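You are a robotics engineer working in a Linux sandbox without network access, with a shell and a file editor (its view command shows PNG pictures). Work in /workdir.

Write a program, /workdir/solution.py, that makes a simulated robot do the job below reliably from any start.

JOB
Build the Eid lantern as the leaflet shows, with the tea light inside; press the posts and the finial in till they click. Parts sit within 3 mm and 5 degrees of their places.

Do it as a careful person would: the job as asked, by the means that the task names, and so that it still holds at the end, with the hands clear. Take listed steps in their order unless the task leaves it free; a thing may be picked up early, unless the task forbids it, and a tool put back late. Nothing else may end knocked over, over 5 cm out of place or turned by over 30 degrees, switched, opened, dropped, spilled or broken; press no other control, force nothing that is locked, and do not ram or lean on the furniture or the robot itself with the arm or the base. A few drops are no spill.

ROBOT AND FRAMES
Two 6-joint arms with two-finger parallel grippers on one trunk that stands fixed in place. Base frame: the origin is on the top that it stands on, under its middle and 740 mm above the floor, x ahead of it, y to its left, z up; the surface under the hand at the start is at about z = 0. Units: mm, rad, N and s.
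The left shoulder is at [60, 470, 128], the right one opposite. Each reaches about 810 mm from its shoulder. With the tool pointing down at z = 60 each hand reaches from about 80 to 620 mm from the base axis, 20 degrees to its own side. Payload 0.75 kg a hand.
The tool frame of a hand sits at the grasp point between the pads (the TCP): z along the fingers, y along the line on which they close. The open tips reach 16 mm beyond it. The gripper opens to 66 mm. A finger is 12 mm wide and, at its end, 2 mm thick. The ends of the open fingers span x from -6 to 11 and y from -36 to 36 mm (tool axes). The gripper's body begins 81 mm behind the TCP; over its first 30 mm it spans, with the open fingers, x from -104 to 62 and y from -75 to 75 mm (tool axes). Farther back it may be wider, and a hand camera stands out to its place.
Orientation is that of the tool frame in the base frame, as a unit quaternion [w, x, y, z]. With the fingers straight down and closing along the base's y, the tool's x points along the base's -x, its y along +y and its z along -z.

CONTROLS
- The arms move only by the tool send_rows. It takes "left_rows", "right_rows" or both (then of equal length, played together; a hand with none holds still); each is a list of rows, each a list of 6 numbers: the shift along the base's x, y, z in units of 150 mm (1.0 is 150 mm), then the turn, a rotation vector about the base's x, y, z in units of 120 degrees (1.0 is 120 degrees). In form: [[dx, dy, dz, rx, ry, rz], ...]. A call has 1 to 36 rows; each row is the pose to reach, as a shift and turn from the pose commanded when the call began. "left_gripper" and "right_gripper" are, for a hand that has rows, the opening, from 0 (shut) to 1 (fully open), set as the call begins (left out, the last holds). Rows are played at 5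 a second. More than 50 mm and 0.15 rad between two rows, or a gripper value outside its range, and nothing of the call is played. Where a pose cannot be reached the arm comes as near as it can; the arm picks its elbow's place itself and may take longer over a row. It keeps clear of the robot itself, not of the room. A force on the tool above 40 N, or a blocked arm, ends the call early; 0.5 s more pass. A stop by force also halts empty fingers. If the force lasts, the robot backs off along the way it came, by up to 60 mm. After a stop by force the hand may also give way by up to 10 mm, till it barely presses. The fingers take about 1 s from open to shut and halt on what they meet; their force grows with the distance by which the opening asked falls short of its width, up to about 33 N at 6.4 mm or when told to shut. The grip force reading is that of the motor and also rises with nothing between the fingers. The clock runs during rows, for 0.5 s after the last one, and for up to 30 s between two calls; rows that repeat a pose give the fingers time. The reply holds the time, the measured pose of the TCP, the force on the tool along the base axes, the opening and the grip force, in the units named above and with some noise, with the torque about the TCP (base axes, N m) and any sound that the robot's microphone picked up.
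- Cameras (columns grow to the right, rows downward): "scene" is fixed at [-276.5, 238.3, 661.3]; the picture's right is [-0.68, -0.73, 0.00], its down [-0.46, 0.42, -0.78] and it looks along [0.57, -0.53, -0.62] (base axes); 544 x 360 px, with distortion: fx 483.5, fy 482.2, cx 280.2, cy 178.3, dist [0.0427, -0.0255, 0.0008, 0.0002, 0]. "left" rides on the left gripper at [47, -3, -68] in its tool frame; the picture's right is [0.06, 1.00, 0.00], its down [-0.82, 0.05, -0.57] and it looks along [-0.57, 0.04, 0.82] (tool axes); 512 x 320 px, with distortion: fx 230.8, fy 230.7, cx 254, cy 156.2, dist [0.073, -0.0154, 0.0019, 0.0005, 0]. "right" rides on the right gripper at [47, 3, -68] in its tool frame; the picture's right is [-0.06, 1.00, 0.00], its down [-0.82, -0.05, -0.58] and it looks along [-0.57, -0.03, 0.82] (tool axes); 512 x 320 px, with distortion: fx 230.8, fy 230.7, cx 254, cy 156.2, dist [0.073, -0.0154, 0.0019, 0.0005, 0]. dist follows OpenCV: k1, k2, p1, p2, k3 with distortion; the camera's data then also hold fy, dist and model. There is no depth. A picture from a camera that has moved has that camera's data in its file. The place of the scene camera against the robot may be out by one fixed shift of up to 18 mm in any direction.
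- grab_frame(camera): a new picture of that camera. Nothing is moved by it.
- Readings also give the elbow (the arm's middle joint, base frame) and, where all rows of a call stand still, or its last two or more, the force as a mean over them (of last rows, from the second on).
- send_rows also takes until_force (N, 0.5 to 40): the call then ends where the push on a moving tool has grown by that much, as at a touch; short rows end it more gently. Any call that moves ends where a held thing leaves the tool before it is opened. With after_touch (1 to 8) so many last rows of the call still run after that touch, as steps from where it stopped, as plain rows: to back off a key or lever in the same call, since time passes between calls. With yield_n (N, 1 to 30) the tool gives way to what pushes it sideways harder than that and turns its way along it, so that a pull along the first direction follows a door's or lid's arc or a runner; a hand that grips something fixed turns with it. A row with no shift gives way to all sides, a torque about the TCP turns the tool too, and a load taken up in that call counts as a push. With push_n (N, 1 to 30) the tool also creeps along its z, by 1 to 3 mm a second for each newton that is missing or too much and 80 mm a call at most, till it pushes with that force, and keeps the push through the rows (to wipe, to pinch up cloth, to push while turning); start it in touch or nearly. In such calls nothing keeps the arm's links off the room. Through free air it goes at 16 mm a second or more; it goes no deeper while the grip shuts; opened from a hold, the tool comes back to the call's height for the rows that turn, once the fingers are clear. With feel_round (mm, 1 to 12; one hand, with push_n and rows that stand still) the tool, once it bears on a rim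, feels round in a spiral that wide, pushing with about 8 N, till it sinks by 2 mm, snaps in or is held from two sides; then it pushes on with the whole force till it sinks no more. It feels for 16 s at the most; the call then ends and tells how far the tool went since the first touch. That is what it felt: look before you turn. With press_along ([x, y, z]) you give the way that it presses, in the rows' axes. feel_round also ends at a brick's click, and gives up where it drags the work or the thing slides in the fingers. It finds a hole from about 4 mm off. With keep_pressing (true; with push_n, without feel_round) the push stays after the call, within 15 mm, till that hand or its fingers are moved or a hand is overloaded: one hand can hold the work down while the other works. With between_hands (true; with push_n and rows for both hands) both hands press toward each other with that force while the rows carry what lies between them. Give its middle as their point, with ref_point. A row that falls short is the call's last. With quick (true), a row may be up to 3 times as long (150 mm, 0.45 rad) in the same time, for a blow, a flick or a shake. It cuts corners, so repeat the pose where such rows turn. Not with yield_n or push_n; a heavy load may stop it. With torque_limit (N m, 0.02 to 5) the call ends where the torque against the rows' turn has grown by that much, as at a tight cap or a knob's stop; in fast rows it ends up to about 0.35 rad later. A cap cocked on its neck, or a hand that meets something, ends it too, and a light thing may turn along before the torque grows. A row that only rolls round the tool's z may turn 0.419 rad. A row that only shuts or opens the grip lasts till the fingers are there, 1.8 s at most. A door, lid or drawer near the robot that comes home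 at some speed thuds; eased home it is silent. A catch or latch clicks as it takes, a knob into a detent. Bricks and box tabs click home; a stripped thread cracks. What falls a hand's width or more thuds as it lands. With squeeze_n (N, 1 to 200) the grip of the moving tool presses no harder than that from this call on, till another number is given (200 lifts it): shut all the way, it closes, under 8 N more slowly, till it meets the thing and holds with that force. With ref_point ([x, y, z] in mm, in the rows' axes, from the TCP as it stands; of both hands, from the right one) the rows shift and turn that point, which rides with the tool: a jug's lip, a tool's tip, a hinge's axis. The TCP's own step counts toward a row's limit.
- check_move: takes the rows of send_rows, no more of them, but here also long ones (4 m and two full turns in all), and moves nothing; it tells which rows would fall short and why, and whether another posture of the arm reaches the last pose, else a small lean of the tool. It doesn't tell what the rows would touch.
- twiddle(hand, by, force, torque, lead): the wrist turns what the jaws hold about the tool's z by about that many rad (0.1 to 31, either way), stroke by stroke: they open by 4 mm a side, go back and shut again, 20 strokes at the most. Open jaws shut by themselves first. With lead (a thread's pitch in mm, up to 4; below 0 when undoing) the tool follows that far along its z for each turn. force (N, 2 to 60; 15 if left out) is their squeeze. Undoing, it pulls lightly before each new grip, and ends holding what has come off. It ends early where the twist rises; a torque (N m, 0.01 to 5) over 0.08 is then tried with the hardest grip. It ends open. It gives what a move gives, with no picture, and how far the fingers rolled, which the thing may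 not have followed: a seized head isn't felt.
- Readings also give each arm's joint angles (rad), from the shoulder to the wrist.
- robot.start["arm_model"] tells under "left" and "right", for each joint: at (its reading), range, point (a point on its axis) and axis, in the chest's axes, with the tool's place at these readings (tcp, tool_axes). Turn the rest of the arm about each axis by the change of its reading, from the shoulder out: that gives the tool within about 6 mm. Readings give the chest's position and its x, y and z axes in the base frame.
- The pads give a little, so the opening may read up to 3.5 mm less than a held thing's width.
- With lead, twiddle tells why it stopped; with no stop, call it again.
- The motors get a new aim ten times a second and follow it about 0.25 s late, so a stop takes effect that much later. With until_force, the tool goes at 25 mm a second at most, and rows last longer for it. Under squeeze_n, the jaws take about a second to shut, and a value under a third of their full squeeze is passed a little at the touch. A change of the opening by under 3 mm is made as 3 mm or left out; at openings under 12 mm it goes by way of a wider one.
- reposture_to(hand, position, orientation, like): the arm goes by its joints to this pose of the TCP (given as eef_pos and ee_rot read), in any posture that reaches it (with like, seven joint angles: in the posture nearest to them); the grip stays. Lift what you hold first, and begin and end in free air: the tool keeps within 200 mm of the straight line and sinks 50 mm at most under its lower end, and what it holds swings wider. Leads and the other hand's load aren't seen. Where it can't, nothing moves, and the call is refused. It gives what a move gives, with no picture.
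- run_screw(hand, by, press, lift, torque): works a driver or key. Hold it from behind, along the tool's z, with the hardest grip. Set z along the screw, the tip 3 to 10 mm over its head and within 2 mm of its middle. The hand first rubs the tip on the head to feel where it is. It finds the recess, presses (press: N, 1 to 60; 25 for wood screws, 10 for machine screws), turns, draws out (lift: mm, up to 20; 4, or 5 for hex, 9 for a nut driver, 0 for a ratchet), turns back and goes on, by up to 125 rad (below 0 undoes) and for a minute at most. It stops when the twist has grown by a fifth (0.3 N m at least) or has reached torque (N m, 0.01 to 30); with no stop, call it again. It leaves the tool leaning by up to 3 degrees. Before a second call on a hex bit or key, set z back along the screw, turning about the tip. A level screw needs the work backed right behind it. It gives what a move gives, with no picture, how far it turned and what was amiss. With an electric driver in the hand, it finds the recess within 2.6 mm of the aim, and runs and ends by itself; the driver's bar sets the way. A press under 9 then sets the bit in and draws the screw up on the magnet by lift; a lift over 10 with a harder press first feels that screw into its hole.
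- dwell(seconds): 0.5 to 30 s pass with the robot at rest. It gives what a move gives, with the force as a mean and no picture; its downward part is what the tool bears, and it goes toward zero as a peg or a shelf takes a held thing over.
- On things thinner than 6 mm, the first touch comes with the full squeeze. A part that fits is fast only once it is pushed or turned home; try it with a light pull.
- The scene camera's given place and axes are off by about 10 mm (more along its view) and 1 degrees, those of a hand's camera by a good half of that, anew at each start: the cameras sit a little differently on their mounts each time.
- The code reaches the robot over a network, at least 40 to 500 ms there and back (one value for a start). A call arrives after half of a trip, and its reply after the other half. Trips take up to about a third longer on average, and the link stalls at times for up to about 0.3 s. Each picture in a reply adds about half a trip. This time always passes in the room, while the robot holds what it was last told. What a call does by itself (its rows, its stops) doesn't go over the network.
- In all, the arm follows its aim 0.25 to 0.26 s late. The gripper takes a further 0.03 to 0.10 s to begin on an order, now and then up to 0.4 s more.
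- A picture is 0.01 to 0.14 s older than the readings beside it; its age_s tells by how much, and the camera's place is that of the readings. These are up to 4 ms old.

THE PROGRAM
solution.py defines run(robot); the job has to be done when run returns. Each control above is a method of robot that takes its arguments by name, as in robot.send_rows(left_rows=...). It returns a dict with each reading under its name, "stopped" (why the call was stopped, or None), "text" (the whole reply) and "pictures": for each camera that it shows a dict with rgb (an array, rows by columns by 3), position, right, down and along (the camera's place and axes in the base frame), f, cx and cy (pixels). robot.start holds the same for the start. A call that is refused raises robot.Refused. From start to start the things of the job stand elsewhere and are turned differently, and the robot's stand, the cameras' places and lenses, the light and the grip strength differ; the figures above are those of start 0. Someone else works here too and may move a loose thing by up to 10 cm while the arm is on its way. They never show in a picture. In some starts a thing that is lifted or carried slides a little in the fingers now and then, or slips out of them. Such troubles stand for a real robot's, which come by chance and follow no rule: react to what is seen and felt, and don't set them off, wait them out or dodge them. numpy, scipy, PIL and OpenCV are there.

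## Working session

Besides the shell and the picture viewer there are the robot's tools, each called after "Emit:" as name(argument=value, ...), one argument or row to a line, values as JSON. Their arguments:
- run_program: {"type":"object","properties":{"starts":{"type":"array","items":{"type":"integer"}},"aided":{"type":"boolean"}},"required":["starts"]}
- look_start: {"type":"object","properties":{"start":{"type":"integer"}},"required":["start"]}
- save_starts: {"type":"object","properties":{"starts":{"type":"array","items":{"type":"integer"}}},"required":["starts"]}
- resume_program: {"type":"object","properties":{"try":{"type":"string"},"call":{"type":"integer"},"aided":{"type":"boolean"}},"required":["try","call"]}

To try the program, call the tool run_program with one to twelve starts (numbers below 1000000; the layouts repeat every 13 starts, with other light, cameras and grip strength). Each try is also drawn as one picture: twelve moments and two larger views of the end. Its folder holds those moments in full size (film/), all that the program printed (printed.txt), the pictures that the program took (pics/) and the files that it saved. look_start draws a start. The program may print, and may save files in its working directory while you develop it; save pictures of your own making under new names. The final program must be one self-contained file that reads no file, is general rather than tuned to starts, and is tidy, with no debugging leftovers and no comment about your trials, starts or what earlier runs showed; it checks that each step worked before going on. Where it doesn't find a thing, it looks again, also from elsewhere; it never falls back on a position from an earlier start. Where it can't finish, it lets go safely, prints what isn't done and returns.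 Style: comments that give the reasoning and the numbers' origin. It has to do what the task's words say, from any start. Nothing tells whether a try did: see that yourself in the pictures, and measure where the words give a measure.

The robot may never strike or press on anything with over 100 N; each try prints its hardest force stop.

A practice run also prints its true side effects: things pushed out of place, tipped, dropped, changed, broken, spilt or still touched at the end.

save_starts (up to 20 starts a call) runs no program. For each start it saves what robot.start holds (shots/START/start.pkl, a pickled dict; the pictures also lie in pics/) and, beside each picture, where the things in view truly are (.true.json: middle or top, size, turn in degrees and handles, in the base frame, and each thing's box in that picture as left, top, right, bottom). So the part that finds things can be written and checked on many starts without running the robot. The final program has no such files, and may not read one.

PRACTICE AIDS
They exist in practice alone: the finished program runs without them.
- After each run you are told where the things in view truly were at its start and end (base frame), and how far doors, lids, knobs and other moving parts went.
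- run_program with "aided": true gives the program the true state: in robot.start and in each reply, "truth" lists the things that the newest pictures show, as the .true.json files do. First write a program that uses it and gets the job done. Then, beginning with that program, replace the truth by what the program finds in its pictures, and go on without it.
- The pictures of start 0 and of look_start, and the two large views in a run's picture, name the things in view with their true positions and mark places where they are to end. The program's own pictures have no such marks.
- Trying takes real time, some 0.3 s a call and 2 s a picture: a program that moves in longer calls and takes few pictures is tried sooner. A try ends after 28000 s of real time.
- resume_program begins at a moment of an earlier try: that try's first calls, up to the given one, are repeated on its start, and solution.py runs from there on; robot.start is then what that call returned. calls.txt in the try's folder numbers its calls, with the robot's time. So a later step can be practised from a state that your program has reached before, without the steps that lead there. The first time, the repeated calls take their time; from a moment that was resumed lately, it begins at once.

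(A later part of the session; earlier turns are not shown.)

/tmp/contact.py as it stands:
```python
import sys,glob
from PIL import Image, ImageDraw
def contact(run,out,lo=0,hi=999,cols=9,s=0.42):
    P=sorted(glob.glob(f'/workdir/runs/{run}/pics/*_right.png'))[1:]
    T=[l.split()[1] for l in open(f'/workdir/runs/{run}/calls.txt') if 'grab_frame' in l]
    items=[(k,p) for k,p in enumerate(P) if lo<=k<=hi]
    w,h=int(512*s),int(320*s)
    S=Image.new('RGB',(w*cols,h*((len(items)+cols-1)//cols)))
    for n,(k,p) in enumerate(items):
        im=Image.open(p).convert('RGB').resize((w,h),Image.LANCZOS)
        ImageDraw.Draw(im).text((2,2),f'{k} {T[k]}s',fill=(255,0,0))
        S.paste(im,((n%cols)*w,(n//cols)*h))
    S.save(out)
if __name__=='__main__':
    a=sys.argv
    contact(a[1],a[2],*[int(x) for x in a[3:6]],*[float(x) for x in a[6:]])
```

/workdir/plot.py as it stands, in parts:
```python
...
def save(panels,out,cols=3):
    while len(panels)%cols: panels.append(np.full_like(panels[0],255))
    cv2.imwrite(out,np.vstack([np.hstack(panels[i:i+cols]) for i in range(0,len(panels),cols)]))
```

View /tmp/c1.png

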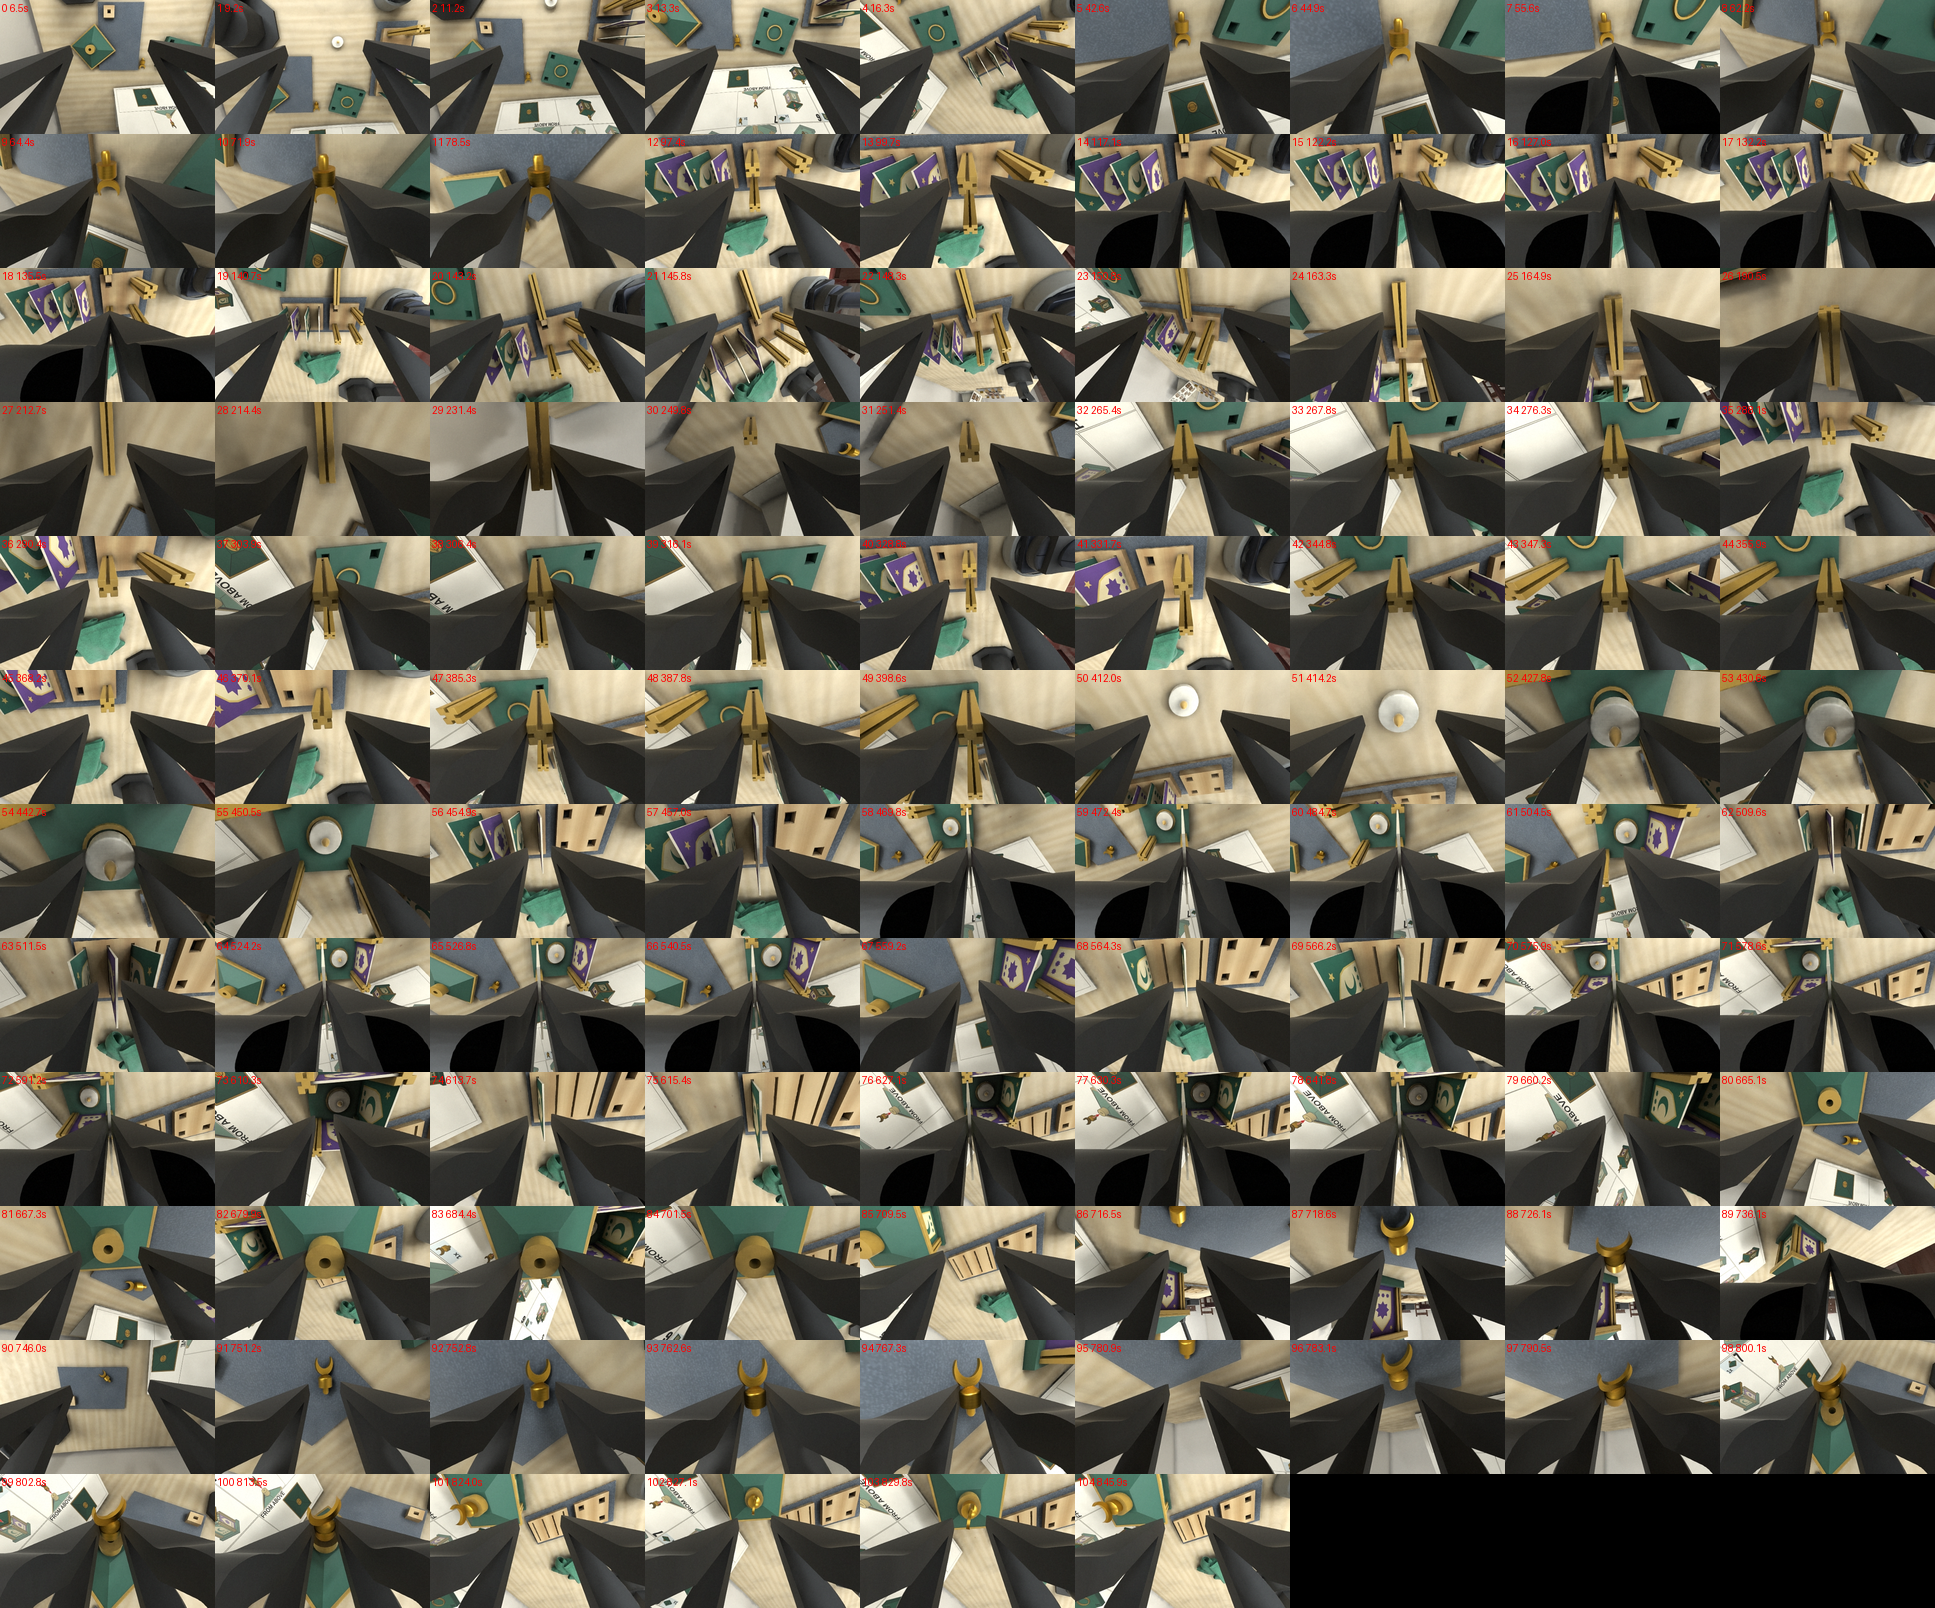

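View /tmp/c2.png

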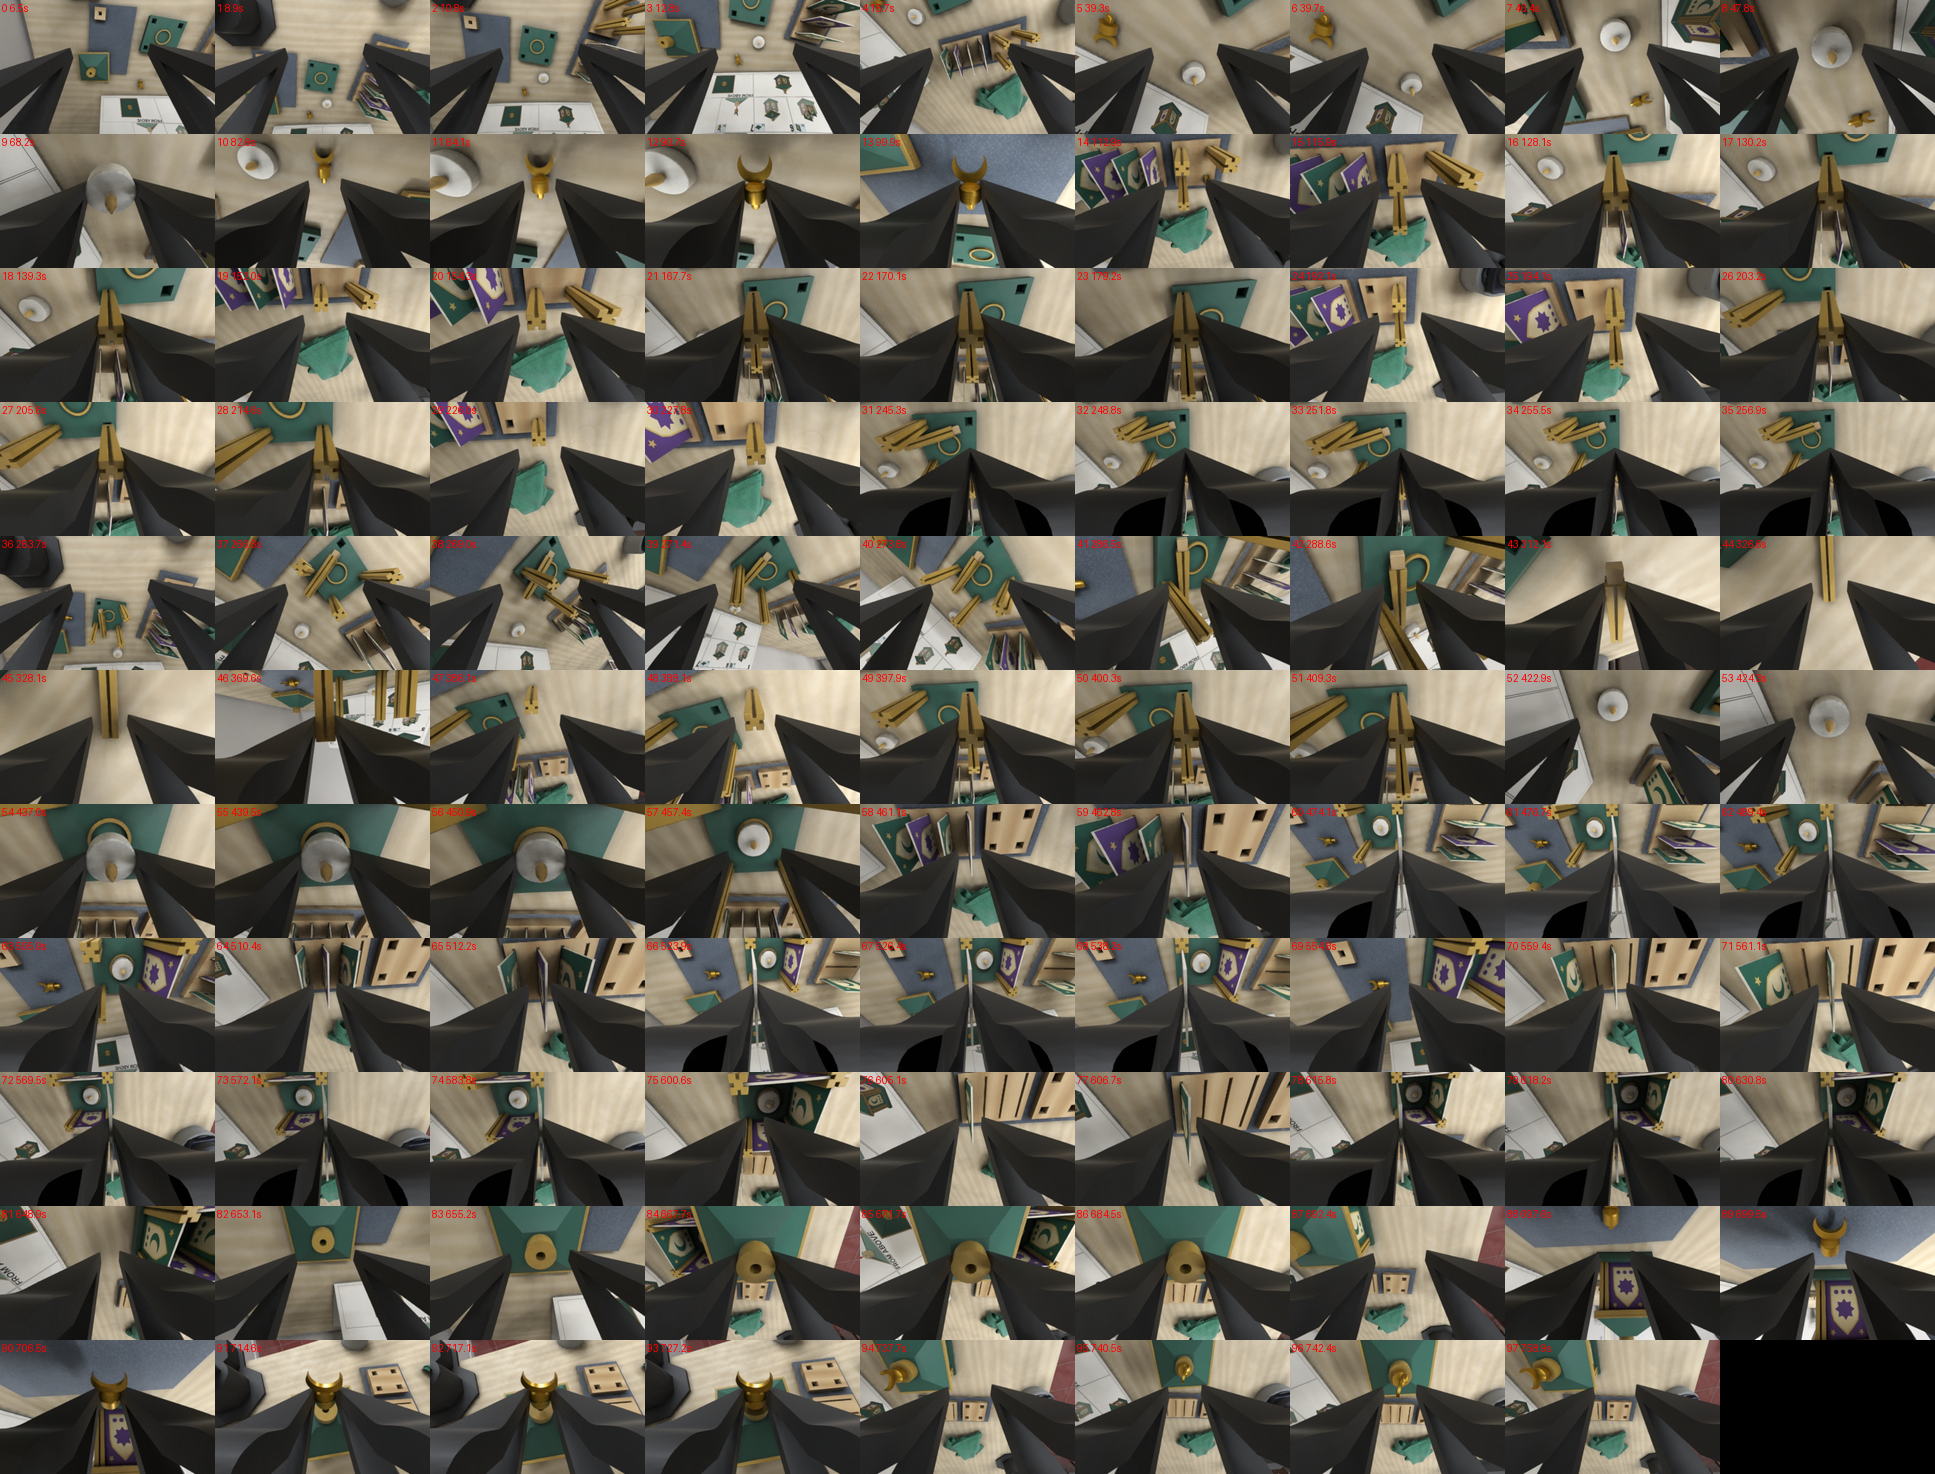

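```bash
cd /workdir && python3 - <<'EOF'
import sys; sys.path.insert(0,'/tmp')
from contact import contact
from PIL import Image, ImageDraw
pairs=[(4001,4002),(4003,4005),(4006,4007),(4008,4009),(4010,4011)]
for n,p in enumerate(pairs):
    ims=[]
    for s in p:
        contact(f'074_start{s}','/tmp/x.png',0,999,12,0.31)
        im=Image.open('/tmp/x.png').copy(); ImageDraw.Draw(im).text((60,80),str(s),fill=(255,255,0)); ims.append(im)
    S=Image.new('RGB',(ims[0].width,sum(i.height for i in ims)+12),(255,255,255)); y=0
    for i in ims: S.paste(i,(0,y)); y+=i.height+12
    S.save(f'/tmp/p{n}.png')
EOF
```

```text
(no output)
```

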